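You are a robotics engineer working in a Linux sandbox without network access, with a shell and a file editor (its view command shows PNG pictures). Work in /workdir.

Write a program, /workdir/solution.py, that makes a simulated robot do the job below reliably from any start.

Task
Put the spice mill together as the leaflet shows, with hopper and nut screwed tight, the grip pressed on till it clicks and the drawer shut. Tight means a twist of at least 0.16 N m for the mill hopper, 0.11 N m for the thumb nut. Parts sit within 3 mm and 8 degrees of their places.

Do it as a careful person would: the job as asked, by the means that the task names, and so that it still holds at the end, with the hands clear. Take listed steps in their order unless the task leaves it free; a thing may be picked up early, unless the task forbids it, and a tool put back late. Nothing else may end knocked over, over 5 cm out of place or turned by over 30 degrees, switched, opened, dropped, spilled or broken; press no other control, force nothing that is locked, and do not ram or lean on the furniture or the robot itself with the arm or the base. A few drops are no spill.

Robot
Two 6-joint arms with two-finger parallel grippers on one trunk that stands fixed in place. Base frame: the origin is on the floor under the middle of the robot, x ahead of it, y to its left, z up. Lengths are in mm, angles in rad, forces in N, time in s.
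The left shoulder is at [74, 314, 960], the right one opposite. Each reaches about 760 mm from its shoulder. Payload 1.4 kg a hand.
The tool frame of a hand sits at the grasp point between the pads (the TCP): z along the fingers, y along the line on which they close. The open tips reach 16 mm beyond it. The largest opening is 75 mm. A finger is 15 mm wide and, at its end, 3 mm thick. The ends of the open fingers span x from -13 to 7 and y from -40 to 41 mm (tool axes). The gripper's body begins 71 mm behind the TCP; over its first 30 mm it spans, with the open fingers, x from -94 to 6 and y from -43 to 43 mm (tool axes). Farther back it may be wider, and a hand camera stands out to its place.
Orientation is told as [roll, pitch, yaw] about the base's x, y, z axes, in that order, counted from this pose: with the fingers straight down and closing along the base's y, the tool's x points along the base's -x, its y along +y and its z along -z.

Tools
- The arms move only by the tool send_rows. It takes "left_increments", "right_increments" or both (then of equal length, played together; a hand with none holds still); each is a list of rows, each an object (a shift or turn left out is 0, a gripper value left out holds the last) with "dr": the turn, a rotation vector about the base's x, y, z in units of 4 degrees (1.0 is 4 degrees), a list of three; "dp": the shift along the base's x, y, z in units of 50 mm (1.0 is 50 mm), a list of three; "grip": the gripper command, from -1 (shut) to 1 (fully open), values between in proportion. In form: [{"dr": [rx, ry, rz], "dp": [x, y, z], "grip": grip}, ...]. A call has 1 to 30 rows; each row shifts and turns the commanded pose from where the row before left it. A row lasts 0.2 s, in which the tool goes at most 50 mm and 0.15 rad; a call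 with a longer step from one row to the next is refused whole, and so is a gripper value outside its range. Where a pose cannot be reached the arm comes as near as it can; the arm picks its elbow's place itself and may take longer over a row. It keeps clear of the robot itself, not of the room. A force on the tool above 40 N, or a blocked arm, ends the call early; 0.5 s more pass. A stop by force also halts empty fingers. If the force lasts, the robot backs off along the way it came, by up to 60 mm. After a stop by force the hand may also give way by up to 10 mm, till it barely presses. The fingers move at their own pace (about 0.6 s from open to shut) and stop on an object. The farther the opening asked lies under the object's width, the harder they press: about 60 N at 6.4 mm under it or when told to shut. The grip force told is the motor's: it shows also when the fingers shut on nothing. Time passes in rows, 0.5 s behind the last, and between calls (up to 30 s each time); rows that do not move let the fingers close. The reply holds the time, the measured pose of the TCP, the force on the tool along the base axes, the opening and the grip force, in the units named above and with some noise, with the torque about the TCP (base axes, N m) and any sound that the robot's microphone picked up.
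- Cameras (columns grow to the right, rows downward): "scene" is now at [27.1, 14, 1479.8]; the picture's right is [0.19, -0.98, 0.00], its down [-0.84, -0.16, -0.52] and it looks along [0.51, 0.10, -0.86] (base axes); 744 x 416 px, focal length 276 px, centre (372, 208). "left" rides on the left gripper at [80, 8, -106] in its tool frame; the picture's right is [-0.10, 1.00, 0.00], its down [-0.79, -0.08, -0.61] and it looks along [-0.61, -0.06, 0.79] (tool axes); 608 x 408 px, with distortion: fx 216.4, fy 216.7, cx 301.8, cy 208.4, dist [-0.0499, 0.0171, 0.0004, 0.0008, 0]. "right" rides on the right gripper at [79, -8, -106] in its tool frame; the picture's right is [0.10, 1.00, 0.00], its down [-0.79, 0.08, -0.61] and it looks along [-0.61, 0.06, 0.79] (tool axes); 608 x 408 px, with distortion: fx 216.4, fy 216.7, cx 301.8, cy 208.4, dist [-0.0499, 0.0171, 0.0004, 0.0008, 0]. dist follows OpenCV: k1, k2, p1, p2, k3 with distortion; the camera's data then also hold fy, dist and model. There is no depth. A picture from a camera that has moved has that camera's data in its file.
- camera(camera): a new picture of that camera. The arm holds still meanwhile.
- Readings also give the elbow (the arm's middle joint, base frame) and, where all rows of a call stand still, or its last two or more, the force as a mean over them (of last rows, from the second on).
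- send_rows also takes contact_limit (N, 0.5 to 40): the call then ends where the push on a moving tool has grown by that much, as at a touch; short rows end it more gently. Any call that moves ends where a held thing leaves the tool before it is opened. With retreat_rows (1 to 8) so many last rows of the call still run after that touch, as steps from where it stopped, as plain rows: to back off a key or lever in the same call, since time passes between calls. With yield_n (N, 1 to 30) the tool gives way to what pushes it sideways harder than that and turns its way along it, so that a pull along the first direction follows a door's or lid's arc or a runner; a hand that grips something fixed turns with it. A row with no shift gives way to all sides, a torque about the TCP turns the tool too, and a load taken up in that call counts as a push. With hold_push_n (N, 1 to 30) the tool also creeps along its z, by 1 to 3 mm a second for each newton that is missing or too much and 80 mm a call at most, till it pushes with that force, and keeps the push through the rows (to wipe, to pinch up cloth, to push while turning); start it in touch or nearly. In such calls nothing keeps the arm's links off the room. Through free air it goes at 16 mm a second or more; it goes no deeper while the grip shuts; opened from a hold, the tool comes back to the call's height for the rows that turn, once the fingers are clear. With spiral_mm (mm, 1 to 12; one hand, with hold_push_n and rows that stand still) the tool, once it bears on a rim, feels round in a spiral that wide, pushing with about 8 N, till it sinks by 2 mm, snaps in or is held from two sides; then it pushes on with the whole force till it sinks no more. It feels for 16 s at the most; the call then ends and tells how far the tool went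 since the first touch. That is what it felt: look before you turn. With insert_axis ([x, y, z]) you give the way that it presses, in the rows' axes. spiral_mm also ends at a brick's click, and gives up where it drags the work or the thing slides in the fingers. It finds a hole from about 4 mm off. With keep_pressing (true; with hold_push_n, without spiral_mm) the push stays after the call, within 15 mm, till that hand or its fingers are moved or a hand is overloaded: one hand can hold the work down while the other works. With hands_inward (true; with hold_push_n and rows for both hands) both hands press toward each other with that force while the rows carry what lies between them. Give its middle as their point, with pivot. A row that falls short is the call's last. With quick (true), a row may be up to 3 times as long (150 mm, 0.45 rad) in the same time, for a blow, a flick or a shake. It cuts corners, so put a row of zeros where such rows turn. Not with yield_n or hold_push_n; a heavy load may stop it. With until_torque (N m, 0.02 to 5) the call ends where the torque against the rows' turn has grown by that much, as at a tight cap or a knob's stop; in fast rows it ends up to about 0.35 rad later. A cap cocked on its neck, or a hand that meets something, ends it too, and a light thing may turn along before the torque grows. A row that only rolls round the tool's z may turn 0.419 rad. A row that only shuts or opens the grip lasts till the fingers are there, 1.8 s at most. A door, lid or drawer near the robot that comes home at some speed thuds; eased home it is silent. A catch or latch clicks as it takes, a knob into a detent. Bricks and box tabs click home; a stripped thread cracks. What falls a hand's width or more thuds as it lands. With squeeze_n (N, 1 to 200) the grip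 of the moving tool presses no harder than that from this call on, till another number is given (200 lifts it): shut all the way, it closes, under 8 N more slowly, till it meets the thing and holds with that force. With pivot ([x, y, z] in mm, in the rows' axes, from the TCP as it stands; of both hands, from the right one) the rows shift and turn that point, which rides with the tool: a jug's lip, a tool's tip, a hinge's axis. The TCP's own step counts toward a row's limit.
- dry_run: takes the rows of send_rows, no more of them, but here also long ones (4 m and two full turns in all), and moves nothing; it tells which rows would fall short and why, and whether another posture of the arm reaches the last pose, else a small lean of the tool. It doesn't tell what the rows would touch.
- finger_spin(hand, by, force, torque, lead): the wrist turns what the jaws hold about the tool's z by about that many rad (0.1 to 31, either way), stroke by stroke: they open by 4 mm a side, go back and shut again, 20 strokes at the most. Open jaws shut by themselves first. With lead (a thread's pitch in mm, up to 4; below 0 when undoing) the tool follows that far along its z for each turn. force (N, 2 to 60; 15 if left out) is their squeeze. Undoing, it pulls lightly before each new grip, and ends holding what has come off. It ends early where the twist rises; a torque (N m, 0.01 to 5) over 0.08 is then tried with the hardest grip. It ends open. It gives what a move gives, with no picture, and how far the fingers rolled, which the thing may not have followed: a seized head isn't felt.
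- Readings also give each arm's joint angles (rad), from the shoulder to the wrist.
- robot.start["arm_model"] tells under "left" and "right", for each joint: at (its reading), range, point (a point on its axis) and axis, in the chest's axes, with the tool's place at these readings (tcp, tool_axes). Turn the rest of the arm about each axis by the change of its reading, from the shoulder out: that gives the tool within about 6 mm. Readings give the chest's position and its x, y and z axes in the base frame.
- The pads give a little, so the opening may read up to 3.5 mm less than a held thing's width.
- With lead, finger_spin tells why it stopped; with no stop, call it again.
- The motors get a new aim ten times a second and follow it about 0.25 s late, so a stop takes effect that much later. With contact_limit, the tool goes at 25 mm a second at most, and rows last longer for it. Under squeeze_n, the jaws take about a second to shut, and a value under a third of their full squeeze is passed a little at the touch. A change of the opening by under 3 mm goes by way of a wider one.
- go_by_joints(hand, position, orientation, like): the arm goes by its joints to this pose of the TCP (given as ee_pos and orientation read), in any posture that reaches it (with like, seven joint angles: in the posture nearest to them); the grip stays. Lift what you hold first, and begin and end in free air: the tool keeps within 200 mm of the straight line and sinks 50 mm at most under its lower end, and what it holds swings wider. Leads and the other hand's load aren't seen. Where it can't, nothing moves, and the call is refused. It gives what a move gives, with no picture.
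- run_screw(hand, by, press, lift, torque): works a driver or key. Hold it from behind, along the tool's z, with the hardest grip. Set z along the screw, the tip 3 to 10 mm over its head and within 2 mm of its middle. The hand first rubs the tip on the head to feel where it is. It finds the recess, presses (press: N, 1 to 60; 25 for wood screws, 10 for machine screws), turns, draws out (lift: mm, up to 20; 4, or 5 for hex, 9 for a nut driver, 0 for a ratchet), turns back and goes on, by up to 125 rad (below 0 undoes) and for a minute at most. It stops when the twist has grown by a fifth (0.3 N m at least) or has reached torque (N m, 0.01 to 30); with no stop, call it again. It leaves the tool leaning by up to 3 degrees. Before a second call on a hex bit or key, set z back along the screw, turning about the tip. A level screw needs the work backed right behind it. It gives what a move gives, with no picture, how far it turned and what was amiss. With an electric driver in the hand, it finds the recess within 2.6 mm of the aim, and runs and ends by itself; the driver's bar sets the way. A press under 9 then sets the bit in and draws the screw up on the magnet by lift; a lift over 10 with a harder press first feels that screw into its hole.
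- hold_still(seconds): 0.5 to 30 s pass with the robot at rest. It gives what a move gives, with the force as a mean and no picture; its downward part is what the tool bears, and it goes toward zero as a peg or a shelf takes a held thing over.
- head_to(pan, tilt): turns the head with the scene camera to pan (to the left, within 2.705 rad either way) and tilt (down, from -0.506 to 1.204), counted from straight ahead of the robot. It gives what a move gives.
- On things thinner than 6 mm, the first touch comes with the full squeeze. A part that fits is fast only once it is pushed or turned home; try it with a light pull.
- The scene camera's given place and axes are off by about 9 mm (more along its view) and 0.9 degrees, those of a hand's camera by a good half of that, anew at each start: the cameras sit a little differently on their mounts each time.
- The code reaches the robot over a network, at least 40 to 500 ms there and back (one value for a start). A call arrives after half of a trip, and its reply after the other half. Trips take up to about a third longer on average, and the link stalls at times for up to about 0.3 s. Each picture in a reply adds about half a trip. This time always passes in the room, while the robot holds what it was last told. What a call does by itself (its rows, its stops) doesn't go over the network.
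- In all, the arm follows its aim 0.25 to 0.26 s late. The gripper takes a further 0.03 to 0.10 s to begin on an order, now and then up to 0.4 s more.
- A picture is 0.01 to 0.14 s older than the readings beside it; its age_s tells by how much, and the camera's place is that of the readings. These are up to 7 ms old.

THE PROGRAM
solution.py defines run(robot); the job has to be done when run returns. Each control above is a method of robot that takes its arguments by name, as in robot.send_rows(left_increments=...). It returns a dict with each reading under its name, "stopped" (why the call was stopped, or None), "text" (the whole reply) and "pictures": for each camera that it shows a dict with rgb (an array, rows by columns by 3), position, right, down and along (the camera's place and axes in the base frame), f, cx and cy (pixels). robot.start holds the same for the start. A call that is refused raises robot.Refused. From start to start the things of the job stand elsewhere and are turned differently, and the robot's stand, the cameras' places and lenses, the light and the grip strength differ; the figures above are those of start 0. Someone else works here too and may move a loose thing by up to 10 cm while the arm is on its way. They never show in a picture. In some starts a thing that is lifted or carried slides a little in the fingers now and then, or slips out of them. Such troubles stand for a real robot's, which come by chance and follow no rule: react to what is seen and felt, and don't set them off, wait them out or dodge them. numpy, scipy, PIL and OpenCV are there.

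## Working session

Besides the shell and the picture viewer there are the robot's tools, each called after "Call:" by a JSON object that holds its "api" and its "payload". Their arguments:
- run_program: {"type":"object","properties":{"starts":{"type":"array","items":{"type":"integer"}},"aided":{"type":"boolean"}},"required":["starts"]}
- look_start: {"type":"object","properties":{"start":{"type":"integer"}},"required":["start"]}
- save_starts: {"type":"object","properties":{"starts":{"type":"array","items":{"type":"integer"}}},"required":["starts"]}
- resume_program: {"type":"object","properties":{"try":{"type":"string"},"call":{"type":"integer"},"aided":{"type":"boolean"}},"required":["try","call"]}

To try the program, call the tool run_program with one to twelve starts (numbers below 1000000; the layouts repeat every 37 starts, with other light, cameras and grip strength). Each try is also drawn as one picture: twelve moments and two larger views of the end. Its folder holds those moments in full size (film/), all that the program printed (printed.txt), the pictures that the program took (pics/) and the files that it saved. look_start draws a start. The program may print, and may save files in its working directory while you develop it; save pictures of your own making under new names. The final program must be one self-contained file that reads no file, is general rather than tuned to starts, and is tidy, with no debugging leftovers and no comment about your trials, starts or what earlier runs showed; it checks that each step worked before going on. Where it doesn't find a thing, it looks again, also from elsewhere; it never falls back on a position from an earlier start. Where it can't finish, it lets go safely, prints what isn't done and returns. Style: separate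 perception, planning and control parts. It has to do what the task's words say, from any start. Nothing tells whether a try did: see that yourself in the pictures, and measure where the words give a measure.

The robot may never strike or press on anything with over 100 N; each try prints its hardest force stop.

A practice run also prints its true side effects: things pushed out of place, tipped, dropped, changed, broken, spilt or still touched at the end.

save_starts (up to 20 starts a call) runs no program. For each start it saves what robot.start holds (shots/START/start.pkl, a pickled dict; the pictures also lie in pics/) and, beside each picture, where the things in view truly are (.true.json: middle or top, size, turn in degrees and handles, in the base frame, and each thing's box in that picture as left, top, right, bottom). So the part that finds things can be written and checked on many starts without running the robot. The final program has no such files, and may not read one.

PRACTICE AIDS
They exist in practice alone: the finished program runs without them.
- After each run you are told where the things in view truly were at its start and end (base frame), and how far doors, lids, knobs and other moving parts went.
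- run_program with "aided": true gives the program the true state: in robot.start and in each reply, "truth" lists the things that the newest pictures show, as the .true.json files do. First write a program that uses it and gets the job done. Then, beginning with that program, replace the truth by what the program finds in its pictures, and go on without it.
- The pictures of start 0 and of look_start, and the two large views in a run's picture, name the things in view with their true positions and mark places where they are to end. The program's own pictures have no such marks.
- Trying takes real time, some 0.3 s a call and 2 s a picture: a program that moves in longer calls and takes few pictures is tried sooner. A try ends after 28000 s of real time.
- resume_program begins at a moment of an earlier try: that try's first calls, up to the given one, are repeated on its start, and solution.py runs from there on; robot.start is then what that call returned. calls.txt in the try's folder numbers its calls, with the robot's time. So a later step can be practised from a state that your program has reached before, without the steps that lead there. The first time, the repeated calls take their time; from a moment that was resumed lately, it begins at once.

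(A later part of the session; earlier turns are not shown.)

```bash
            if board.support > 0.4 and case.score > FOUND:
                calibration.first["case"] = levelled(case.frame)
                calibration.add("scene", "case", Sighting(view, CASE, case, (0.3, 0.0005)))
                calibration.solve(1)
                world.board, world.case = calibration.places["board"], calibration.places["case"]
                return
        raise Impasse("the board with the mill's case is not to be seen")

    def find_case(self, view):
        world = self.world
        ways = [(rotation, BOARD_TOP, 0.004, 1) for rotation in about(2, TURNS)]
        shape, members = world.mill()
        return locate([view], shape, lambda point: ways, (world.board, *world.table),
                      world.things(*members, *world.mounted), 2)

    def calibrate(self):
        body, world, calibration = self.body, self.world, self.body.calibration
        taken = []
        for name, arm in body.arms.items():
            space = self.mover.space(arm, clutter=HIGH_CLUTTER)
            frames = calibration_views(space, apply(world.case, CASE.middle), 5)
            views, gaps = [], []
            for index, (frame, gap) in enumerate(zip(frames, (75, 50, 25, 8, 75))):
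                arm.open(gap)
                self.mover.travel(arm, frame, HIGH_CLUTTER)
                view = body.look(name)
                prior = spread(18, 0.06) if index < 3 else spread(8, 0.04)
                fit = track(view, CASE, calibration.places["case"], prior, [], 16)
                spy.log("cal %s %.2f" % (name, fit.score), 2)  #dev
                if fit.score > FOUND:
                    calibration.add(name, "case", Sighting(view, CASE, fit))
                    calibration.solve(1)
                views.append(view)
                gaps.append(round(arm.gap, 1))
            calibration.add(name, "fingers", find_fingers(views, gaps, arm.kin.given_mount))
            taken += [(name, view) for view in views]
            self.mover.travel(arm, PARKED[name], HIGH_CLUTTER)
        calibration.solve(2)
        for name, view in taken:
            view.frame = calibration.camera(name, view.given)
            fit = refine([(view, BOARD, [(CASE, calibration.places["case"])])],
                         calibration.places["board"], spread(2, 0.004), (3, 2, 1.3, 0.9))
            calibration.add(name, "board", Sighting(view, BOARD, fit))
        misfits = calibration.solve(2)
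        world.board, world.case = calibration.places["board"], calibration.places["case"]
        spy.calibrated(body, world, misfits)  #dev

    def look_at(self, point, reach, bearing, arms=None):
        """A picture of a point by the hand that is best placed for it; none if neither can."""
        arms = arms or list(self.body.arms.values())
        options = [(*lookout(self.mover.space(arm, clutter=LOW_CLUTTER, parked=True), point, reach, bearing), arm)
                   for arm in arms]
        _, frame, arm = min(options, key=lambda option: option[0] + norm(option[2].pose[:3, 3] - point) / 600)
        if frame is None:
            return []
        self.mover.park(self.body.other(arm))
        if arm.part is None:
            arm.open(75)
        self.mover.travel(arm, frame, LOW_CLUTTER)
        return [self.body.look(arm.name)]

    def find_in(self, views, part, limits, count=4):
        world = self.world
        fit = locate(views, part.shape, lambda point: ways_to_lie(part, world.board, point),
                     (world.board, *limits), world.things(part), count)
        spy.found(world, part, fit, "find")  #dev
        if fit.score > FOUND:
            world.loose[part] = fit
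        return fit.score > FOUND

    def search(self, part, near=None):
        """Looks for a part around a point, and then all over the table from several sides."""
        world = self.world
        world.loose.pop(part, None)
        spots = [(apply(world.board, [x, y, 0]), bearing) for bearing in (0.6, -0.6)
                 for x, y in ((0, 280), (0, -280), (-90, 0), (130, 180), (130, -180))]
        if near is not None:
            spots.sort(key=lambda spot: norm(spot[0] - near))
            spots[:0] = [(np.r_[near[:2], BOARD_TOP], bearing) for bearing in (0, 0.7)]
        views = []
        for point, bearing in spots:
            views = views[-1:] + self.look_at(point, 230, bearing)
            if self.find_in(views, part, world.table):
                return
        raise Impasse(f"the {part.name} is not to be found")

    def check_table(self):
        """Makes sure with the head camera that the things are where they were last seen."""
        world = self.world
        self.mover.park()
        view = self.body.look("scene")
        shape, members = world.mill()
        mill = track(view, shape, world.case, spread((3, 3, 1), 0.01), world.things(*members), 2)
        spy.log("mill in scene %.2f %s" % (mill.score, step_between(world.case, mill.frame, world.case[:3, 3]).round(2)), 2)  #dev
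        if mill.score < FOUND or norm(mill.frame[:3, 3] - world.case[:3, 3]) > 6:
            self.refind_case(view)
        gone = {}
        for part, fit in list(world.loose.items()):
            others = world.things(part)
            if part is not spindle and visibility(view, part.shape, fit.frame, others) > 0.8:
                spy.log("  still %s %.2f" % (part.name, overlap(view, part.shape, fit.frame, others, 3)), 3)  #dev
                if overlap(view, part.shape, fit.frame, others, 3) < 0.15:
                    gone[part] = world.loose.pop(part).frame[:3, 3]
        for part, place in gone.items():
            spy.log("GONE " + part.name)  #dev
            self.search(part, place)

    def refind_case(self, scene):
        world = self.world
        shape, members = world.mill()
        fit = self.find_case(scene)
        spy.log("REFIND CASE %.2f" % fit.score)  #dev
        if fit.score > FOUND:
            world.case = levelled(fit.frame)
        for bearing in (0, 0.6):
            for view in self.look_at(apply(world.case, CASE.middle), 260, bearing):
                fit = track(view, shape, world.case, spread((5, 5, 1), (0.004, 0.004, 0.04)), world.things(*members))
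                if fit.score > FOUND:
                    world.case = levelled(fit.frame)
                    return
        raise Impasse("the mill's case is not to be found")

    def sight_lying(self, arm, part):
        """A close look at a loose part; tells whether it still lies as it was thought to."""
        world, view = self.world, self.body.look(arm.name)
        known, others = world.loose[part], world.things(part)
        fit = rest_on_floor(view, part.shape, known, others)
        spy.found(world, part, fit, "close")  #dev
        if fit.floor is not None and part is not spindle:
            middle = apply(inv(world.board) @ known.frame, part.shape.middle)[:2]
            rival = locate([view], part.shape, lambda point: ways_to_lie(part, world.board, point),
                           (world.board, middle - 50, middle + 50), others, 2)
            if rival.score > 1.06 * fit.score:
                fit = rival
                spy.found(world, part, fit, "RIVAL")  #dev
        if fit.score < FOUND * (0.7 if part is spindle else 1):
            self.search(part, known.frame[:3, 3])
            return False
        world.loose[part] = fit
        return True

    def sight_held(self, arm, view):
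        """Finds how the part sits in the fingers, which it may have slid in."""
        part, expected, others = arm.part, arm.held_pose, self.world.things()
        closing = arm.pose[:3, 1]
        ahead = unit(np.cross(closing, Z))
        axes = np.array([ahead, closing, np.cross(ahead, closing)]).T
        lever = apply(expected, part.shape.middle) - apply(arm.pose, 8 * Z)
        fit = rated(refine([(view, part.shape, others)], expected,
                           spread((0.8, 0.5, 1.5), (0.012, 0.03, 0.012), axes, lever)), view, part.shape, others)
        slid = track(view, part.shape, expected, spread((3, 0.5, 6), (0.02, 0.2, 0.03), axes, lever), others)
        spy.held(self.world, arm, expected, fit, slid)  #dev
        fit = slid if slid.score > 1.05 * fit.score else fit
        if fit.score > 0.35:
            arm.grasp = inv(fit.frame) @ arm.pose

    def sight_mill(self, view, arm):
        """The case's pose as this arm has it from here."""
        world = self.world
        shape, members = world.mill()
        others = world.things(*members) + ([(arm.part.shape, arm.held_pose)] if arm.part else [])
        fit = refine([(view, shape, others)], world.case, spread((1.5, 1.5, 1.0), (0.003, 0.003, 0.008)))
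        spy.mill(world, arm, fit)  #dev
        if fit.support < 0.4:
            raise Setback("the mill is not where it was")
        return fit.frame

    def sight_mounted(self, view, case, part, seat, prior):
        """A part's fit near its seat, in the case's frame."""
        others = self.world.things(part, case=case)
        fit = track(view, part.shape, case @ seat, prior, others, 8)
        fit.frame = inv(case) @ fit.frame
        return fit

    def sight_crank(self, view, case):
        """Finds which way the mounted crank points."""
        world = self.world
        others = world.things(crank, grip, case=case)
        seats = spun(world.crank_turn + np.radians(np.arange(-60, 61, 6))) @ crank.seat
        seat = max(seats, key=lambda seat: overlap(view, CRANK, case @ seat, others))
        prior = spread(0.7, (0.01, 0.05, 0.06), case[:3, :3] @ seat[:3, :3], case[:3, :3] @ seat[:3, :3] @ CRANK.middle)
        fit = rated(refine([(view, CRANK, others)], case @ seat, prior), view, CRANK, others)
        spy.log("crank seen %.2f turn %.1f pin %s" % (fit.score, np.degrees(heading((inv(case) @ fit.frame)[:3, 0])), apply(inv(case) @ fit.frame, [70, 0, 0]).round(1)))  #dev
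        if fit.score < 0.4:
            raise Setback("the crank is not to be seen on the mill")
        world.mounted[crank] = inv(case) @ fit.frame
        world.crank_turn = heading(world.mounted[crank][:3, 0])


class Assembler:
    """Does the steps of the leaflet one by one, and checks each."""

    def __init__(self, robot):
        self.body, self.world = Body(robot), World()
        self.mover = Mover(self.body, self.world)
        self.observer = Observer(self.body, self.world, self.mover)
        self.done, self.last_seen = [], {}
        spy.job = self  #dev

    def assemble(self):
        for arm in self.body.arms.values():
            arm.open(75)
        self.mover.park()
        self.observer.survey()
        for part in PARTS:
            self.persist(self.install, part)
            self.done.append(part)
        self.persist(self.shut_drawer)

    def persist(self, step, *parts):
        """Repeats a step until it has worked, and sorts things out after each setback."""
        setbacks = 0
        while setbacks < 7:
            try:
                if setbacks:
                    self.recover()
                return step(*parts)
            except Setback as setback:
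                print(f"Trying again: {setback}.")
                setbacks += 1
        raise Impasse("too many setbacks")

    def recover(self):
        """Frees the hands and finds again what has got lost."""
        world = self.world
        for arm in self.body.arms.values():
            if arm.part:
                self.mover.rise(arm, self.lift_for(arm.part, arm.held_pose))
                self.put_away(arm)
            elif arm.pose[2, 3] < BOARD_TOP + 215:
                arm.open(min(75, arm.gap + 16))
                self.mover.rise(arm, 60)
        for part in PARTS:
            if part not in world.loose and part not in world.mounted:
                self.observer.search(part, self.last_seen.get(part))

    def install(self, part):
        world = self.world
        for _ in range(12):
            if part in world.mounted:
                return self.finish(part)
            self.observer.check_table()
            move = self.plan(part)
            spy.move(move)  #dev
            if self.pick(move):
                arm = self.body.arms[move.arm]
                self.mount(arm, move) if move.mounts else self.put_down(arm, move.end)
        raise Setback(f"the {part.name} doesn't get to the mill")

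    def finish(self, part):
        if part is drawer:
            self.shut_drawer()

    def lift_for(self, part, frame):
        """How far a part has to rise to come free of whatever guides it."""
        local = inv(self.world.case) @ frame
        seat = self.world.seat(part)
        if norm((local - seat)[:2, 3]) < 25 and part is not drawer:
            return max(HOVER, seat[2, 3] + part.entry + 15 - local[2, 3])
        return HOVER

    def plan(self, part):
        """The next move toward mounting a part, which may be to set another one aside."""
        world, mover = self.world, self.mover
        in_lane = [other for other, fit in world.loose.items() if part is drawer
                   and other not in (drawer, spindle) and world.in_lane(other.shape, fit.frame)]
        spaces = goals = mover.spaces(part)
        if part is crank:
            world.crank_turn = plan_crank_turn(spaces, world)
        if part is nut:
            _, name, _, beside = plan_steadying(spaces, world.case @ world.mounted[crank])
            goals = {name: beside} if name else spaces
        here = world.loose[part].frame
        neighbours = sorted((other for other in world.loose if other not in (part, spindle)),
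                            key=lambda other: norm(world.loose[other].frame[:3, 3] - here[:3, 3]))
        around = [(Shape(box((-110, 110), (-110, 110), (-60, 60), UNKNOWN)), pose(here[:3, 3]))]
        for moved in in_lane + [part] + neighbours[:2]:
            for spare in (9.0, 4.5):
                lift = self.lift_for(moved, world.loose[moved].frame)
                move = (plan_move(spaces, world, part, lift, goals, spare=spare) if moved is part else
                        plan_move(mover.spaces(moved), world, moved, lift, avoid=around, spare=spare))
                if move:
                    return move
        raise Impasse(f"no way to bring the {part.name} to the mill")

    def pick(self, move):
        """Takes the part as planned; False if it turns out to lie so that a new plan is due."""
        world, part, grasp, arm = self.world, move.part, move.grasp, self.body.arms[move.arm]
        lift = self.lift_for(part, move.start)
        self.mover.park(self.body.other(arm))
        arm.open(max(grasp.gap, 50))
        self.mover.travel(arm, shifted(move.start @ grasp.frame, HOVER * Z))
        if not self.observer.sight_lying(arm, part):
            return False
        found = world.loose[part].frame
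        found = aligned(move.start, found) if part.is_round else found
        target = found @ grasp.frame
        change = step_between(move.start, found, apply(found, part.shape.middle))
        floor, free = self.mover.space(arm, part).clearances(arm.kin.inverse(target)[None], grasp.gap)
        if norm(change[:3]) > 12 or norm(change[3:]) > 0.3 or not (floor[0] > -3 and free[0] > 0):
            return False
        target = shifted(target, max(0, -floor[0]) * Z)
        arm.open(grasp.gap)
        arm.settle(shifted(target, 22 * Z), 1.0)
        arm.settle(shifted(target, 4 * Z), 1.0)
        arm.glide(target)
        miss = step_between(target, arm.pose, target[:3, 3])
        if norm(miss[:3]) > 4:
            raise Setback(f"the fingers met something on their way to the {part.name}")
        in_tool = target[:3, :3].T @ (apply(arm.pose, np.zeros(3)) - apply(found @ grasp.frame, np.zeros(3)))
        arm.close_on(part, grasp.frame @ pose(in_tool * [1, 0, 1]), grasp.hold.width)
        spy.picked(world, arm, miss)  #dev
        self.last_seen[part] = world.loose.pop(part).frame[:3, 3]
        self.mover.rise(arm, lift)
        return True

    def carry(self, arm, frame):
        """Takes the held part to a pose in free air."""
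        part = arm.part
        try:
            self.mover.travel(arm, frame @ arm.grasp)
        finally:
            self.last_seen[part] = arm.pose[:3, 3]

    def put_down(self, arm, rest):
        world, part = self.world, arm.part
        self.carry(arm, shifted(rest, 35 * Z))
        self.observer.sight_held(arm, self.body.look(arm.name))
        target = (aligned(arm.held_pose, rest) if part.is_round else rest) @ arm.grasp
        if arm.kin.slack(arm.kin.inverse(target)) < 0:
            target = shifted(arm.pose, (BOARD_TOP - apply(arm.held_pose, part.shape.corners)[:, 2].min()) * Z)
        arm.settle(shifted(target, 8 * Z), 1.0)
        arm.glide(shifted(target, -1.5 * Z), pace=8)
        upright = rest[2, 2] > 0.99
        world.loose[part] = Fit(target @ inv(arm.grasp), floor=BOARD_TOP, play=0.004 if upright else 0.1)
        arm.open(min(75, arm.width + 14))
        self.mover.rise(arm, HOVER)
        if not upright:
            self.observer.sight_lying(arm, part)

    def put_away(self, arm):
        """Lays the held part on the nearest free spot that the arm can reach with it."""
        part = arm.part
        rests = variants(part, rest_poses(self.world, part, ([] if part is spindle else [0]) + [part.rolls[0]]))
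        rests = rests.reshape(-1, 4, 4)
        tools = rests @ arm.grasp
        costs = self.mover.space(arm).costs(np.array([tools, shifted(tools, HOVER * Z)]),
                                            min(75, arm.width + 14)).max(0)
        costs += norm(tools[:, :3, 3] - arm.pose[:3, 3], axis=1) / 200 + 3 * (1 - rests[:, 2, 2])
        if not np.isfinite(costs).any():
            raise Impasse(f"no place to put the {part.name} down")
        self.put_down(arm, rests[costs.argmin()])

    def mount(self, arm, move):
        self.mount_drawer(arm, move) if move.part is drawer else self.mount_from_above(arm, move)

    def line_up(self, arm, place, height):
        """Holds the part this high over a place, given as a function of the case's pose, and looks
        until a picture shows it there.  Gives the case's pose as seen, and the part's pose in place."""
        part = arm.part
        for _ in range(3):
            view = self.body.look(arm.name)
            self.observer.sight_held(arm, view)
            case = self.observer.sight_mill(view, arm)
            goal = place(view, case)
            goal = aligned(arm.held_pose, goal) if part.is_round else goal
            change = step_between(arm.held_pose, shifted(goal, height * Z), arm.pose[:3, 3])
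            if norm(change[:2]) < 5 and abs(change[2]) < 8 and norm(change[3:]) < 0.07:
                break
            arm.settle(shifted(goal, height * Z) @ arm.grasp, 1.5)
        return case, goal

    def mount_drawer(self, arm, move):
        world = self.world
        side = drawer_side(world.case, arm.kin)
        self.carry(arm, shifted(move.end, HOVER * Z))
        arm.settle(shifted(move.end, 20 * Z) @ arm.grasp, 2)
        for _ in range(3):
            case, _ = self.line_up(arm, lambda view, case: drawer_way(case, side)[0], 20)
            way = drawer_way(case, side) @ arm.grasp
            free = np.isfinite(self.mover.space(arm).costs(way, 75))
            way = way[:7 + int(free[7]) + int(free[7:].all())]
            arm.settle(shifted(way[0], 4 * Z))
            arm.glide(*way, pace=3)
            short = (way[-1] - arm.pose)[:3, 3] @ case[:3, 1]
            spy.log("drawer short %.1f of %d F %s" % (short, len(way), arm.reading("ft_force")))  #dev
            if short < 6:
                break
            arm.glide(shifted(arm.pose, -8 * case[:3, 1]), way[0], shifted(way[0], 20 * Z), pace=6)
        else:
            raise Setback("the drawer doesn't go into its opening")
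        depth = (inv(case) @ arm.held_pose)[1, 3]
        world.mounted[drawer] = pose([0, depth, drawer.seat[2, 3]])
        arm.open(min(75, arm.width + 14))
        arm.glide(shifted(arm.pose, HOVER * Z - 10 * case[:3, 1]))

    def shut_drawer(self):
        """Pushes the drawer home by its knob, until a picture shows it shut."""
        world, observer = self.world, self.observer
        for attempt in range(4):
            start, end = world.case @ world.mounted[drawer], world.case @ drawer.seat
            options = {name: plan_push(space, start, end) for name, space in self.mover.spaces(drawer).items()}
            arm = min(self.body.arms.values(), key=lambda arm: options[arm.name][0]
                      + norm(arm.pose[:3, 3] - start[:3, 3]) / 300)
            cost, first, last = options[arm.name]
            if not np.isfinite(cost):
                raise Impasse("the drawer's knob is out of reach")
            self.mover.park(self.body.other(arm))
            self.mover.travel(arm, shifted(first, HOVER * Z))
            arm.open(60)
            view = self.body.look(arm.name)
            case = observer.sight_mill(view, arm)
            prior = spread((0.7, 4, 0.7), 0.01, case[:3, :3])
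            fit = observer.sight_mounted(view, case, drawer, world.mounted[drawer], prior)
            out = drawer.seat[1, 3] - fit.frame[1, 3]
            spy.log("drawer out %.1f score %.2f %s" % (out, fit.score, fit.frame[:3, 3].round(1)))  #dev
            if fit.score > 0.4 and out < 1.5:
                return
            if fit.score > 0.4:
                world.mounted[drawer] = shifted(drawer.seat, -out * Y)
            inward, seen = case[:3, 1], case @ inv(world.case)
            first = shifted(seen @ last, -(14 + drawer.seat[1, 3] - world.mounted[drawer][1, 3]) * inward)
            arm.open(0)
            arm.settle(shifted(first, 25 * Z), 3)
            arm.settle(first, 1)
            arm.glide(shifted(seen @ last, (5 + 5 * attempt) * inward), pace=6)
            short = (seen @ last - arm.pose)[:3, 3] @ inward
            spy.log("push short %.1f F %s" % (short, arm.reading("ft_force")))  #dev
            world.mounted[drawer] = shifted(drawer.seat, -max(short, 0) * Y)
            arm.glide(shifted(arm.pose, -14 * inward), shifted(arm.pose, HOVER * Z - 14 * inward))
        raise Setback("the drawer doesn't shut")

    def mount_from_above(self, arm, move):
        world, part, observer = self.world, move.part, self.observer
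        self.carry(arm, shifted(move.end, (part.entry + 30) * Z))

        def place(view, case):
            if part is grip:
                observer.sight_crank(view, case)
                return pose(apply(case @ world.mounted[crank], (grip.seat - crank.seat)[:3, 3]), case[:3, :3])
            return case @ world.seat(part)

        arm.settle(shifted(move.end, (part.entry + 14) * Z) @ arm.grasp, 3)
        case, seat = self.line_up(arm, place, part.entry + 14)
        height = self.lower(arm, seat)
        spy.log("lowered to %.1f" % height)  #dev
        if part.thread:
            self.screw(arm, seat, case, move.grasp)
        world.mounted[part] = inv(case) @ seat
        arm.open(min(75, move.grasp.gap))
        self.mover.rise(arm, max(30, BOARD_TOP + 205 - arm.pose[2, 3]) if spindle in world.mounted else 40)
        self.verify(arm, part)

    def lower(self, arm, seat):
        """Lets the held part down to its seat, feeling about where it meets an edge."""
        part = arm.part
        landing = part.thread.length if part.thread else 0

        def at(height, offset=(0, 0)):
            ahead = level(heading(-arm.pose[:3, 0]))
            return shifted(seat, height * Z + offset[0] * ahead + offset[1] * np.cross(Z, ahead)) @ arm.grasp

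        def reached():
            return (arm.held_pose - seat)[2, 3]

        top = part.entry + 4
        for offset in SEARCH_PATTERN:
            arm.settle(at(top, offset))
            for height in np.linspace(top, landing, int((top - landing) / 25) + 2)[1:]:
                arm.glide(at(height - 6 * (height == landing), offset), pace=8)
                if reached() > height + 3:
                    break
            spy.log("  lower %s: %.1f F %s" % (np.round(offset, 1), reached(), arm.reading("ft_force")))  #dev
            if part is crank and 3 < reached() < 18:
                self.find_square(arm, at(0, offset), seat[:3, 3], reached)
            if part is grip and reached() < 12:
                self.press_grip(arm, at(0, offset))
            if reached() < landing + 2.5:
                return reached()
            top = min(reached() + 4, part.entry + 4)
            arm.glide(shifted(arm.pose, 6 * Z))
        raise Setback(f"the {part.name} doesn't go down to its seat")

    def find_square(self, arm, seated, axis, reached):
        """Turns the crank to and fro on the spindle's square until it drops, and back again."""
        low, high = self.mover.space(arm).free_turn(shifted(seated, 8 * Z), axis, arm.gap)
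        angle = 0.0
        for end in (min(high, 0.9), max(low, -0.9), min(high, 1.7), max(low, -1.7), 0.0):
            if reached() < 3:
                end = 0.0
            angles = np.linspace(angle, end, int(abs(end - angle) / 0.07) + 2)
            arm.glide(*revolved(shifted(seated, (-4 if reached() < 3 else 4) * Z), angles, axis))
            spy.log("  square %.2f: %.1f" % (end, reached()))  #dev
            angle = end
            if end == 0:
                break
        arm.glide(shifted(seated, -6 * Z))

    def press_grip(self, arm, seated):
        """Presses harder and harder until the grip is heard to click."""
        for depth in (8, 14, 22, 32):
            if self.body.heard("snap", self.listening_since):
                return
            arm.glide(shifted(seated, -depth * Z), pace=5)
            spy.log("  press %d: %.1f %s" % (depth, (arm.pose - seated)[2, 3], self.body.sounds[-1]))  #dev

    def screw(self, arm, seat, case, grasp):
        """Turns the held part stroke by stroke until it is tight."""
        part, thread, axis = arm.part, arm.part.thread, seat[:3, 3]
        helper = self.steady_crank(arm, case) if part is nut else None
        seated, width, gap = seat @ arm.grasp, arm.width, min(75, arm.width + 13)
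        low, high = self.mover.space(arm).free_turn(shifted(seated, 2 * Z), axis, gap)
        low, high = max(low, -2.0), min(high, 2.0)
        angle, turned_by, easy = 0.0, 0.0, 0.0
        spy.log("strokes %.2f %.2f" % (low, high))  #dev

        def along(angles, press):
            left = thread.length - thread.lead * (turned_by + angle - angles) / (2 * np.pi)
            return shifted(revolved(seated, angles, axis), (np.maximum(left, 0) - press)[:, None] * Z)

        while turned_by < (thread.length / thread.lead + 4) * 2 * np.pi:
            start = arm.pose
            stopped = arm.glide(*along(np.arange(angle, low, -0.12), 4), pace=40, until_torque=0.11)
            went = -rotvec(arm.pose @ inv(start))[2] if stopped else angle - np.arange(angle, low, -0.12)[-1]
            angle, turned_by = angle - went, turned_by + went
            spy.log("  stroke %.2f h %.1f M %.2f %s" % (turned_by / 2 / np.pi, (arm.pose - seated)[2, 3], arm.twist, stopped or ""), 1 if stopped else 2)  #dev
            easy = easy if stopped else arm.twist
            while stopped and angle > low and arm.twist - easy < thread.twist:
                arm.glide(*along(np.array([angle - 0.045]), 2))
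                angle, turned_by = angle - 0.045, turned_by + 0.045
                spy.log("  tighten %.2f lag %.1f" % (arm.twist, np.degrees(rotvec(arm.pose @ inv(revolved(seated, angle, axis)))[2])), 2)  #dev
            tight = stopped and arm.twist - easy >= thread.twist
            angle = rotvec(arm.pose @ inv(revolved(seated, angle, axis)))[2] + angle
            spy.log("  twist %.2f easy %.2f" % (arm.twist, easy), 1 if tight else 3)  #dev
            arm.glide(*along(np.array([angle]), 0))
            if tight:
                break
            held = arm.grasp
            arm.open(gap)
            back = np.linspace(angle, high, int((high - angle) / 0.13) + 2)[1:]
            height = along(np.array([angle]), 0)[0, 2, 3] - seated[2, 3]
            arm.glide(*revolved(shifted(seated, height * Z), back, axis), pace=40)
            angle = high
            arm.close_on(part, held, width)
        else:
            raise Setback(f"the {part.name} doesn't get tight")
        if helper:
            helper.open(36)
            helper.glide(helper.pose @ pose(-HOVER * Z))

    def steady_crank(self, arm, case):
        """Puts the other hand's fingers on both sides of the crank's end."""
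        world, helper = self.world, self.body.other(arm)
        spaces = {arm.name: self.mover.space(arm), helper.name: self.mover.space(helper)}
        _, _, frame, _ = plan_steadying(spaces, world.case @ world.mounted[crank], arm.name)
        if frame is None:
            raise Setback("the crank can't be steadied")
        on_crank = inv(world.case @ world.mounted[crank]) @ frame
        helper.open(44)
        self.mover.travel(helper, frame @ pose(-HOVER * Z))
        view = self.body.look(helper.name)
        seen = self.observer.sight_mill(view, helper)
        self.observer.sight_crank(view, seen)
        frame = seen @ world.mounted[crank] @ on_crank
        helper.open(36)
        helper.settle(frame @ pose(-22 * Z), 2)
        helper.settle(frame, 1)
        helper.open(23)
        return helper

    def verify(self, arm, part):
        """Checks in a picture that a part sits on its seat; if not, it counts as loose there."""
        world, observer = self.world, self.observer
        view = self.body.look(arm.name)
        seat = world.mounted.pop(part)
        case = observer.sight_mill(view, arm)
        fit = observer.sight_mounted(view, case, part, seat, spread((1.5, 1.5, 4), (0.06, 0.06, 0.06)))
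        off, tilt = (fit.frame - seat)[:3, 3], angle_between(fit.frame[:3, 2], Z)
        spy.verified(world, part, fit, off, tilt)  #dev
        world.mounted[part] = seat

    def stand_clear(self):
        """Puts down or lets go of what the hands hold, and takes them away from the things."""
        for arm in self.body.arms.values():
            try:
                if arm.part:
                    self.mover.rise(arm, self.lift_for(arm.part, arm.held_pose))
                    self.put_away(arm)
                self.mover.park(arm)
            except (Setback, Impasse):
                self.mover.rise(arm, 60)


def run(robot):
    assembler = Assembler(robot)
    try:
        assembler.assemble()
        print("The spice mill is put together.")
    except (Impasse, Setback, robot.Refused) as reason:
        missing = ", ".join(part.name for part in PARTS if part not in assembler.done)
        print(f"Not finished: {reason}. Not done: {missing or 'shutting the drawer'}.")
    assembler.stand_clear()
    spy.end(assembler)  #dev
E
python3 - <<'E'
def sub(f,a,b,n=1):
    s=open(f).read(); assert s.count(a)>=1,(f,a); open(f,'w').write(s.replace(a,b,n))
f='/workdir/src/p4_planning.py'
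sub(f,'''    arm: str
    grasp''','''    part: Part
    arm: str
    grasp''')
sub(f,'moves.append(Move(arm, grasps[index], starts[picks[arm][index].argmin()], ends[index],\n                              mounts, totals[index]))','moves.append(Move(part, arm, grasps[index], starts[picks[arm][index].argmin()],\n                              ends[index], mounts, totals[index]))')
sub(f,'def plan_steadying(spaces, crank_frame):','def plan_steadying(spaces, crank_frame, turner=None):')
sub(f,'''        for turn, pitch in itertools.product(TURNS[9:16], (0.6, 0.9, 1.2)):''','''        for turn, pitch in itertools.product(TURNS[9:16], (0.6, 0.9, 1.2)) if helper != turner else ():''')
sub('/workdir/src/p1_math.py','from scipy.spatial.transform import Rotation\n','from scipy.spatial.transform import Rotation\nimport sys; sys.path.insert(0, "/workdir/dev"); import spy; spy.G = globals()  #dev\n')
f='/workdir/src/p6_job.py'
sub(f,'''        top = part.entry + 4
''','''        top, self.listening_since = part.entry + 4, len(self.body.sounds)
''')
E
cat > dev/spy.py <<'E'
"""development logging only"""
import numpy as np,pickle,time,cv2
G=None;job=None;truth={};n=0;now=0;calls=0;last=None;LOG=[]
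np.set_printoptions(precision=2,suppress=True,linewidth=200)
NM={'drawer':'spice drawer','ring burr':'ring burr','spindle':'burr spindle','hopper':'mill hopper','cover':'hopper cover','collar':'thrust collar','crank':'mill crank','thumb nut':'thumb nut','grip':'crank grip'}
def log(t,level=1):
    s='%4.0fs c%d #%d %s'%(now,calls,n-1,t)
    open('log.txt','a').write('%d %s\n'%(level,s))
def note(r):
    for t in r.get('truth') or []: truth[t['name']]=dict(t,pic=n)
def reply(body,r):
    global now,calls
    now=r['time'];calls+=1
    if r['stopped'] or r.get('heard'): log('STOP %s heard %s'%(r['stopped'],r.get('heard')))
def picture(body,cam,r):
    global n,last,calls
    note(r);n+=1;calls+=1;last=r['pictures'][cam]
def view(body,cam,v):
    W=job.world
    d=dict(pic=last,cam=cam,frame=v.frame,balls=v.balls,white=v.white,gap=body.arms[cam].gap if cam!='scene' else None,truth=dict(truth),
      board=W.board,case=W.case,table=W.table,turn=W.crank_turn,loose={p.name:(f.frame,f.floor,f.play) for p,f in W.loose.items()},mounted={p.name:f for p,f in W.mounted.items()},
      arms={h:dict(pose=a.pose,mount=a.kin.mount,errors=a.kin.errors,given=a.kin.given_mount,base=a.kin.given_base,part=a.part and a.part.name,grasp=a.grasp,gap=a.gap) for h,a in body.arms.items()})
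    pickle.dump(d,open('view_%03d.pkl'%(n-1),'wb'))
def tw(W):
    T=truth.get('spice mill case')
    if T is None: return None
    return W.case@G['inv'](G['pose'](np.r_[T['centre'][:2],752],G['about'](2,np.radians(T['yaw'])))@G['pose']([0,5,0]))
def versus(W,p,F):
    t=truth.get(NM[p.name]);M=tw(W)
    if t is None or M is None: return ''
    e=G['apply'](F,p.shape.middle)-G['apply'](M,t['centre'])
    y='' if p.is_round else ' dyaw %.1f'%G['wrap'](np.degrees(G['heading'](F[:3,0])-G['heading'](M[:3,0]))-t['yaw'],360)
    return ' |true%s err %s tilt %s%s'%('' if t['pic']==n-1 else '(old)',e.round(1),t['tilt'],y)
def tilt(F): return np.degrees(np.arccos(np.clip(F[2,2],-1,1)))
def calibrated(body,W,mis):
    T=truth.get('spice mill case');log('calibrated max misfit %.1f mean %.1f case %s'%(mis.max(),mis.mean(),W.case[:3,3].round(1))+(' err %s'%(G['apply'](W.case,G['CASE'].middle)-T['centre']).round(1) if T else ''))
def found(W,p,f,tag):
    if f.frame is None: log('%s %s NONE'%(tag,p.name));return
    log('%s %s %.2f (%.2f) at %s tilt %.0f'%(tag,p.name,f.score,f.support,G['apply'](f.frame,p.shape.middle).round(),tilt(f.frame))+versus(W,p,f.frame))
def move(m):
    T=m.start@m.grasp.frame
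    log('MOVE %s %s %s hold %s pitch %.0f>%.0f gap %.0f cost %.1f to %s'%(m.part.name,m.arm,'mount' if m.mounts else 'ASIDE',m.grasp.hold.point,np.degrees(np.arctan2(-T[2,0],-T[2,2])),np.degrees(m.grasp.pitch),m.grasp.gap,m.cost,m.end[:3,3].round()))
def picked(W,a,miss): log('picked gap %.1f miss %s'%(a.gap,miss[:3].round(1)))
def rel(a,A,B,p):
    c=a.pose[:3,1];h=G['unit'](np.cross(c,[0,0,1]));X=np.array([h,c,np.cross(h,c)]);s=G['step_between'](A,B,G['apply'](A,p.shape.middle))
    return '%s %s'%((X@s[:3]).round(1),np.degrees(X@s[3:]).round(1))
def held(W,a,E,f,s):
    p=a.part;log('held %.2f %s; wide %.2f %s'%(f.score,rel(a,E,f.frame,p),s.score,rel(a,E,s.frame,p))+versus(W,p,f.frame)+' own tilt %.1f'%tilt(f.frame))
def mill(W,a,f):
    s=G['step_between'](W.case,f.frame,G['apply'](W.case,[0,0,130]));log('mill %.2f %s %s'%(f.support,s[:3].round(1),np.degrees(s[3:]).round(2)))
def verified(W,p,f,off,t):
    T=truth.get(NM[p.name]);s=''
    if T: s=' |true foot %.1f (seat %.1f) tilt %s'%(T['foot_top_z'][0]-752,p.seat[2,3],T['tilt'])
    log('VERIFY %s %.2f off %s tilt %.1f'%(p.name,f.score,off.round(1),np.degrees(t))+s)
def end(j): log('END cpu %.0f'%time.process_time())
E
python3 build.py dev; python3 -c "import sys;sys.path.insert(0,'dev');import lib"; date
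```

```text
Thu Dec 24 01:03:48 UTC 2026
```

Call:
{"api": "run_program", "payload": {"starts": [13], "aided": true}}

```text
start 13: the program ran to its end; ended at 4002 s after 2209 calls; force stops 0; side effects: none; picture: runs/026_start13/film.png
truly, at the start (base frame, mm): spice mill case middle [469.0, 31.0, 796.0], turned -90.0 degrees; spice drawer middle [333.0, -90.0, 774.0], turned -77.0 degrees; ring burr middle [457.0, 233.0, 764.0], turned -117.0 degrees; burr spindle middle [514.0, 191.0, 814.0], turned -90.0 degrees; hopper cover middle [367.0, 203.0, 762.0], turned -85.0 degrees; thrust collar middle [320.0, 313.0, 757.0], turned 155.0 degrees; mill crank middle [535.0, -211.0, 766.0], turned -113.0 degrees; mill hopper middle [420.0, 314.0, 777.0], turned -167.0 degrees; thumb nut middle [493.0, -129.0, 762.0], turned -92.0 degrees; crank grip middle [404.0, -273.0, 771.0], turned -76.0 degrees; pastry board middle [424.0, 31.0, 753.0], turned -90.0 degrees
truly, at the end (base frame, mm): spice mill case middle [470.0, 31.0, 796.0], turned -92.0 degrees; spice drawer middle [452.0, 32.0, 786.0], turned -91.0 degrees; ring burr middle [476.0, 31.0, 840.0], turned -124.0 degrees; burr spindle middle [476.0, 31.0, 876.0], turned -106.0 degrees; hopper cover middle [368.0, 203.0, 762.0], turned -85.0 degrees; thrust collar middle [333.0, 310.0, 757.0], turned 98.0 degrees; mill crank middle [536.0, -211.0, 766.0], turned -113.0 degrees; mill hopper middle [475.0, 31.0, 854.0], turned 162.0 degrees; thumb nut middle [494.0, -129.0, 762.0], turned -92.0 degrees; crank grip middle [405.0, -273.0, 771.0], turned -76.0 degrees
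Trying again: the drawer doesn't shut.
Trying again: the drawer doesn't shut.
Trying again: the mill is not where it was.
Trying again: the hopper doesn't get to the mill.
Trying again: the hopper doesn't get to the mill.
Trying again: the hopper doesn't get to the mill.
Trying again: the hopper doesn't get to the mill.
Trying again: the hopper doesn't get to the mill.
Trying again: the hopper doesn't get to the mill.
Not finished: too many setbacks. Not done: hopper, cover, collar, crank, thumb nut, grip.
```

```bash
cd /workdir; grep -v '^[23]' runs/026_start13/log.txt | cut -c3-230 | head -110
```

```text
   6s c3 #0 board 0.84 case 0.79
  90s c33 #10 calibrated max misfit 4.7 mean 1.9 case [477.3  32.6 752. ] err [3.3 1.6 0.4]
 115s c44 #15 find drawer 0.82 (0.80) at [333. -90. 773.] tilt 0 |true err [-3.7 -1.2 -1.1] tilt 0 dyaw -0.3
 115s c44 #15 find hopper 0.79 (0.79) at [420. 319. 778.] tilt 0 |true err [-3.4  3.6  0.9] tilt 0
 115s c44 #15 find cover 0.87 (0.83) at [366. 208. 762.] tilt 0 |true err [-4.4  3.1  0.5] tilt 0
 115s c44 #15 find crank 0.58 (0.80) at [ 537. -211.  766.] tilt 0 |true err [-1.5 -2.1  0.1] tilt 0 dyaw 0.1
 115s c44 #15 find collar 0.82 (0.86) at [318. 319. 757.] tilt 0 |true err [-4.9  4.2  0.3] tilt 0
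 115s c44 #15 find thumb nut 0.82 (0.83) at [ 495. -129.  763.] tilt 0 |true err [-1.1 -1.5  0.6] tilt 0
 115s c44 #15 find grip 0.80 (0.69) at [ 405. -275.  772.] tilt 0 |true err [-2.5 -3.5  1.2] tilt 0
 115s c44 #15 find ring burr 0.80 (0.77) at [459. 236. 764.] tilt 0 |true err [-1.3  1.9 -0. ] tilt 0
 115s c45 #16 MOVE drawer right mount hold (0, 28, 26) pitch 15>15 gap 74 cost 3.1 to [325.  22. 763.]
 150s c47 #17 close drawer 0.77 (0.74) at [333. -88. 776.] tilt 0 |true err [-3.   0.2  1.9] tilt 0 dyaw -0.5
 160s c52 #17 picked gap 56.2 miss [1.9 1.5 1.1]
 167s c57 #18 held 0.71 [1.1 0.1 3.2] [0.3 0.6 0.3]; wide 0.71 [1.1 0.1 3.2] [0.3 0.5 0.3] |true err [-2.6  1.1  3.4] tilt 1 dyaw 0.1 own tilt 0.9
 167s c57 #18 mill 0.82 [1.  1.  1.1] [ 0.03  0.04 -0.04]
 180s c62 #18 drawer short 5.1 of 7 F [-3.8, -2.0, -0.2]
 192s c68 #19 mill 0.66 [-1.2  2.6  3.2] [ 0.13 -0.06  0.43]
 192s c68 #19 drawer out 68.0 score 0.70 [  -1.8 -119.5    8.8]
 202s c72 #19 push short 55.5 F [-11.6, -1.3, 8.4]
 210s c76 #20 mill 0.61 [2.3 1.9 2.7] [ 0.11  0.15 -0.4 ]
 210s c76 #20 drawer out 63.9 score 0.68 [  -7.5 -115.4    7.6]
 221s c80 #20 push short -3.6 F [-1.5, 0.5, 2.2]
 228s c84 #21 mill 0.76 [-0.5  1.2  2.2] [0.01 0.05 0.43]
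 228s c84 #21 drawer out 2.4 score 0.67 [  0.2 -53.9  12.5]
 239s c89 #21 push short 1.4 F [-4.7, -2.0, 0.4]
 245s c93 #22 mill 0.76 [0.3 0.7 2.5] [0.03 0.09 0.34]
 245s c93 #22 drawer out 2.8 score 0.68 [  0.1 -54.3  12.6]
 258s c100 #22 push short 1.5 F [-7.1, -1.0, 1.1]
 267s c106 #23 mill 0.77 [0.  1.1 2.1] [0.04 0.04 0.29]
 267s c106 #23 drawer out 2.9 score 0.69 [  0.1 -54.4  12.6]
 276s c110 #23 push short 2.8 F [-3.5, 0.4, 0.5]
 281s c114 #24 mill 0.76 [0.6 1.1 2.3] [0.04 0.1  0.3 ]
 281s c114 #24 drawer out 3.1 score 0.68 [  0.1 -54.6  12.6]
 290s c118 #24 push short 2.8 F [-3.9, -0.6, -0.1]
 296s c122 #25 mill 0.77 [0.6 0.9 2.4] [0.03 0.08 0.26]
 296s c122 #25 drawer out 3.3 score 0.69 [  0.1 -54.8  12.6]
 307s c128 #25 push short 2.2 F [-4.7, -0.7, 0.0]
 313s c132 #26 mill 0.75 [0.4 1.1 2.2] [0.07 0.1  0.3 ]
 313s c132 #26 drawer out 3.0 score 0.68 [  0.1 -54.5  12.6]
 327s c139 #26 push short -15.2 F [-3.5, -1.8, 2.4]
 336s c145 #27 mill 0.76 [-0.1  1.   2.2] [0.01 0.07 0.45]
 336s c145 #27 drawer out 1.5 score 0.68 [  0.4 -53.   11.3]
 345s c148 #28 MOVE ring burr left mount hold (0, 0, 20) pitch 30>30 gap 60 cost 0.5 to [477.  33. 828.]
 352s c151 #29 close ring burr 0.75 (0.83) at [460. 235. 764.] tilt 0 |true err [-0.8  0.3 -0.2] tilt 0
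 363s c158 #29 picked gap 41.0 miss [-1.6  1.6 -1.1]
 371s c163 #30 held 0.74 [-0.4  0.8  1. ] [ 0.3 -0.2  0.1]; wide 0.74 [-0.7  0.8  1.2] [ 0.5 -0.2  2.8] |true err [-0.1 -1.9  2.7] tilt 1 own tilt 0.3
 371s c163 #30 mill 0.70 [-1.4 -0.8  2.2] [ 0.03 -0.06 -0.08]
 376s c166 #30   lower [0 0]: 1.9 F [0.2, 0.5, 3.5]
 376s c166 #30 lowered to 1.9
 380s c169 #31 mill 0.70 [-1.  -0.1  2.2] [-0.01  0.01  0.07]
 380s c169 #31 VERIFY ring burr 0.56 off [0.1 0.5 0.4] tilt 0.4 |true foot 76.0 (seat 76.3) tilt 0
 386s c171 #32 MOVE spindle left mount hold (0, 0, 70) pitch 30>30 gap 28 cost 0.1 to [477.  33. 820.]
 395s c175 #33 close spindle 0.50 (0.77) at [517. 194. 814.] tilt 1 |true err [-0.   1.1  0.4] tilt 0
 407s c183 #33 picked gap 8.6 miss [ 1.  -0.6  1.1]
 416s c189 #34 held 0.52 [0.8 1.3 3.7] [ 0.3 -1.  -0.1]; wide 0.53 [2.  1.2 3.8] [ 0.5  1.  -0.8] |true err [ 0.3 -0.6  2.6] tilt 1 own tilt 1.2
 416s c189 #34 mill 0.77 [-0.6  0.4  2.7] [0.03 0.02 0.01]
 427s c195 #34   lower [0 0]: -0.5 F [-1.7, 0.8, 5.1]
 427s c195 #34 lowered to -0.5
 430s c198 #35 mill 0.75 [-0.6  0.8  2.3] [0.01 0.07 0.04]
 430s c198 #35 VERIFY spindle 0.39 off [ 8.9 14.1 10.3] tilt 4.9 |true foot 68.0 (seat 68.3) tilt 0
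 438s c201 #36 MOVE hopper left mount hold (0, 0, 38) pitch 45>45 gap 75 cost 2.3 to [477.  33. 829.]
 445s c204 #37 close hopper 0.76 (0.70) at [422. 317. 778.] tilt 0 |true err [-1.6  1.8  1.1] tilt 0
 461s c214 #37 picked gap 56.9 miss [-1.1  0.3 -1. ]
 469s c219 #38 held 0.86 [-0.6  0.8  0.4] [ 0.5  0.5 -0. ]; wide 0.88 [ 1.1  0.7 -1.5] [ 0.8  4.7 -0.3] |true err [-0.5 -0.2  4.1] tilt 1 own tilt 0.9
 469s c219 #38 mill 0.79 [ 0.3 -0.5  2.2] [-0.06  0.03  0.12]
 484s c228 #38   lower [0 0]: 5.6 F [-4.4, 2.3, 5.1]
 484s c228 #38 lowered to 5.6
 484s c228 #38 strokes -1.47 1.40
 499s c234 #38 STOP stopped in row 3 (left hand): the torque grew by the amount asked; the commanded pose is now the measured one heard None
 499s c234 #38   stroke 0.24 h 9.8 M -0.03 stopped in row 3 (left hand): the torque grew by the amount asked; the commanded pose is now the measured one
 586s c301 #38 STOP stopped in row 2 (left hand): the torque grew by the amount asked; the commanded pose is now the measured one heard None
 586s c301 #38   stroke 0.69 h 9.2 M -0.01 stopped in row 2 (left hand): the torque grew by the amount asked; the commanded pose is now the measured one
 679s c370 #38 STOP stopped in row 19 (left hand): the torque grew by the amount asked; the commanded pose is now the measured one heard None
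 679s c370 #38   stroke 1.46 h 9.9 M -0.08 stopped in row 19 (left hand): the torque grew by the amount asked; the commanded pose is now the measured one
 732s c400 #38 STOP stopped in row 9 (left hand): the torque grew by the amount asked; the commanded pose is now the measured one heard None
 732s c400 #38   stroke 2.15 h 4.6 M 0.01 stopped in row 9 (left hand): the torque grew by the amount asked; the commanded pose is now the measured one
 736s c403 #38   twist 0.82 easy 0.06
 741s c407 #39 mill 0.33 [-0.8 -0.6  1.6] [ 0.03 -0.03 -0.42]
 745s c409 #40 find hopper 0.19 (0.33) at [503. 192. 783.] tilt 97 |true err [ 25.4 159.  -70.9] tilt 0
 748s c411 #41 find hopper 0.18 (0.33) at [503. 192. 783.] tilt 97 |true err [ 25.4 159.  -70.9] tilt 0
 752s c413 #42 find hopper 0.18 (0.30) at [506. 184. 783.] tilt 87 |true err [ 29.  151.4 -70.7] tilt 0
 757s c415 #43 find hopper 0.11 (0.61) at [604. -86. 776.] tilt 29 |true err [ 127.1 -118.7  -78.1] tilt 0
 766s c418 #44 find hopper 0.20 (0.32) at [490. 175. 782.] tilt 88 |true err [ 12.4 142.4 -72.4] tilt 0
 770s c420 #45 find hopper 0.69 (0.74) at [ 508. -259.  773.] tilt 18 |true err [  31.1 -291.8  -81.4] tilt 0
 778s c422 #46 GONE hopper
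 785s c425 #47 find hopper 0.36 (0.46) at [ 484. -463.  770.] tilt 88 |true err [   6.5 -496.2  -84.2] tilt 0
 788s c427 #48 find hopper 0.77 (0.84) at [495. 389. 771.] tilt 13 |true err [ 17.3 356.4 -82.7] tilt 0
 788s c427 #48 MOVE hopper left mount hold (0, 0, 38) pitch 32>45 gap 75 cost 2.2 to [477.  33. 829.]
 799s c430 #49 close hopper 0.00 (0.17) at [491. 384. 773.] tilt 30 |true err [ 13.6 351.4 -80.7] tilt 0
 804s c433 #50 find hopper 0.16 (0.20) at [510. 197. 781.] tilt 91 |true err [ 32.2 164.6 -72.7] tilt 0
 807s c435 #51 find hopper 0.16 (0.20) at [510. 197. 781.] tilt 91 |true err [ 32.2 164.6 -72.7] tilt 0
 811s c437 #52 find hopper 0.20 (0.33) at [473. 196. 784.] tilt 99 |true err [ -4.4 163.4 -69.8] tilt 0
 815s c439 #53 find hopper 0.19 (0.33) at [473. 196. 784.] tilt 99 |true err [ -4.4 163.4 -69.8] tilt 0
 820s c441 #54 find hopper 0.19 (0.34) at [490. 174. 781.] tilt 88 |true err [ 12.3 141.7 -72.8] tilt 0
 825s c443 #55 find hopper 0.68 (0.70) at [ 504. -251.  774.] tilt 23 |true err [  26.6 -283.9  -80. ] tilt 0
 832s c445 #56 GONE hopper
 838s c447 #57 find hopper 0.39 (0.57) at [ 472. -463.  770.] tilt 91 |true err [  -5.5 -495.8  -84.5] tilt 0
 841s c449 #58 find hopper 0.77 (0.84) at [501. 394. 771.] tilt 13 |true err [ 24. 361. -83.] tilt 0
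 841s c449 #58 MOVE hopper left mount hold (0, 0, 38) pitch 32>45 gap 75 cost 2.2 to [477.  33. 829.]
 852s c452 #59 close hopper 0.00 (0.09) at [502. 391. 773.] tilt 20 |true err [ 24.3 358.8 -80.8] tilt 0
 856s c455 #60 find hopper 0.15 (0.18) at [492. 234. 782.] tilt 93 |true err [ 14.8 200.9 -72.2] tilt 0
 860s c457 #61 find hopper 0.15 (0.18) at [492. 234. 782.] tilt 93 |true err [ 14.8 200.9 -72.2] tilt 0
 864s c459 #62 find hopper 0.17 (0.27) at [471. 195. 783.] tilt 96 |true err [ -6.2 162.5 -70.5] tilt 0
 869s c461 #63 find hopper 0.69 (0.81) at [ 580. -307.  769.] tilt 89 |true err [ 103.2 -339.5  -85. ] tilt 0
 874s c463 #64 GONE hopper
 880s c465 #65 find hopper 0.34 (0.40) at [ 519. -474.  770.] tilt 89 |true err [  41.2 -506.8  -84.2] tilt 0
 884s c467 #66 find hopper 0.70 (0.78) at [514. 494. 769.] tilt 91 |true err [ 36.7 461.7 -84.8] tilt 0
 884s c467 #66 MOVE hopper left ASIDE hold (0, 0, 38) pitch 29>120 gap 75 cost 6.9 to [413. 294. 781.]
 894s c470 #67 close hopper 0.00 (0.07) at [517. 495. 770.] tilt 92 |true err [ 39.5 461.9 -84. ] tilt 0
 897s c472 #68 find hopper NONE
```

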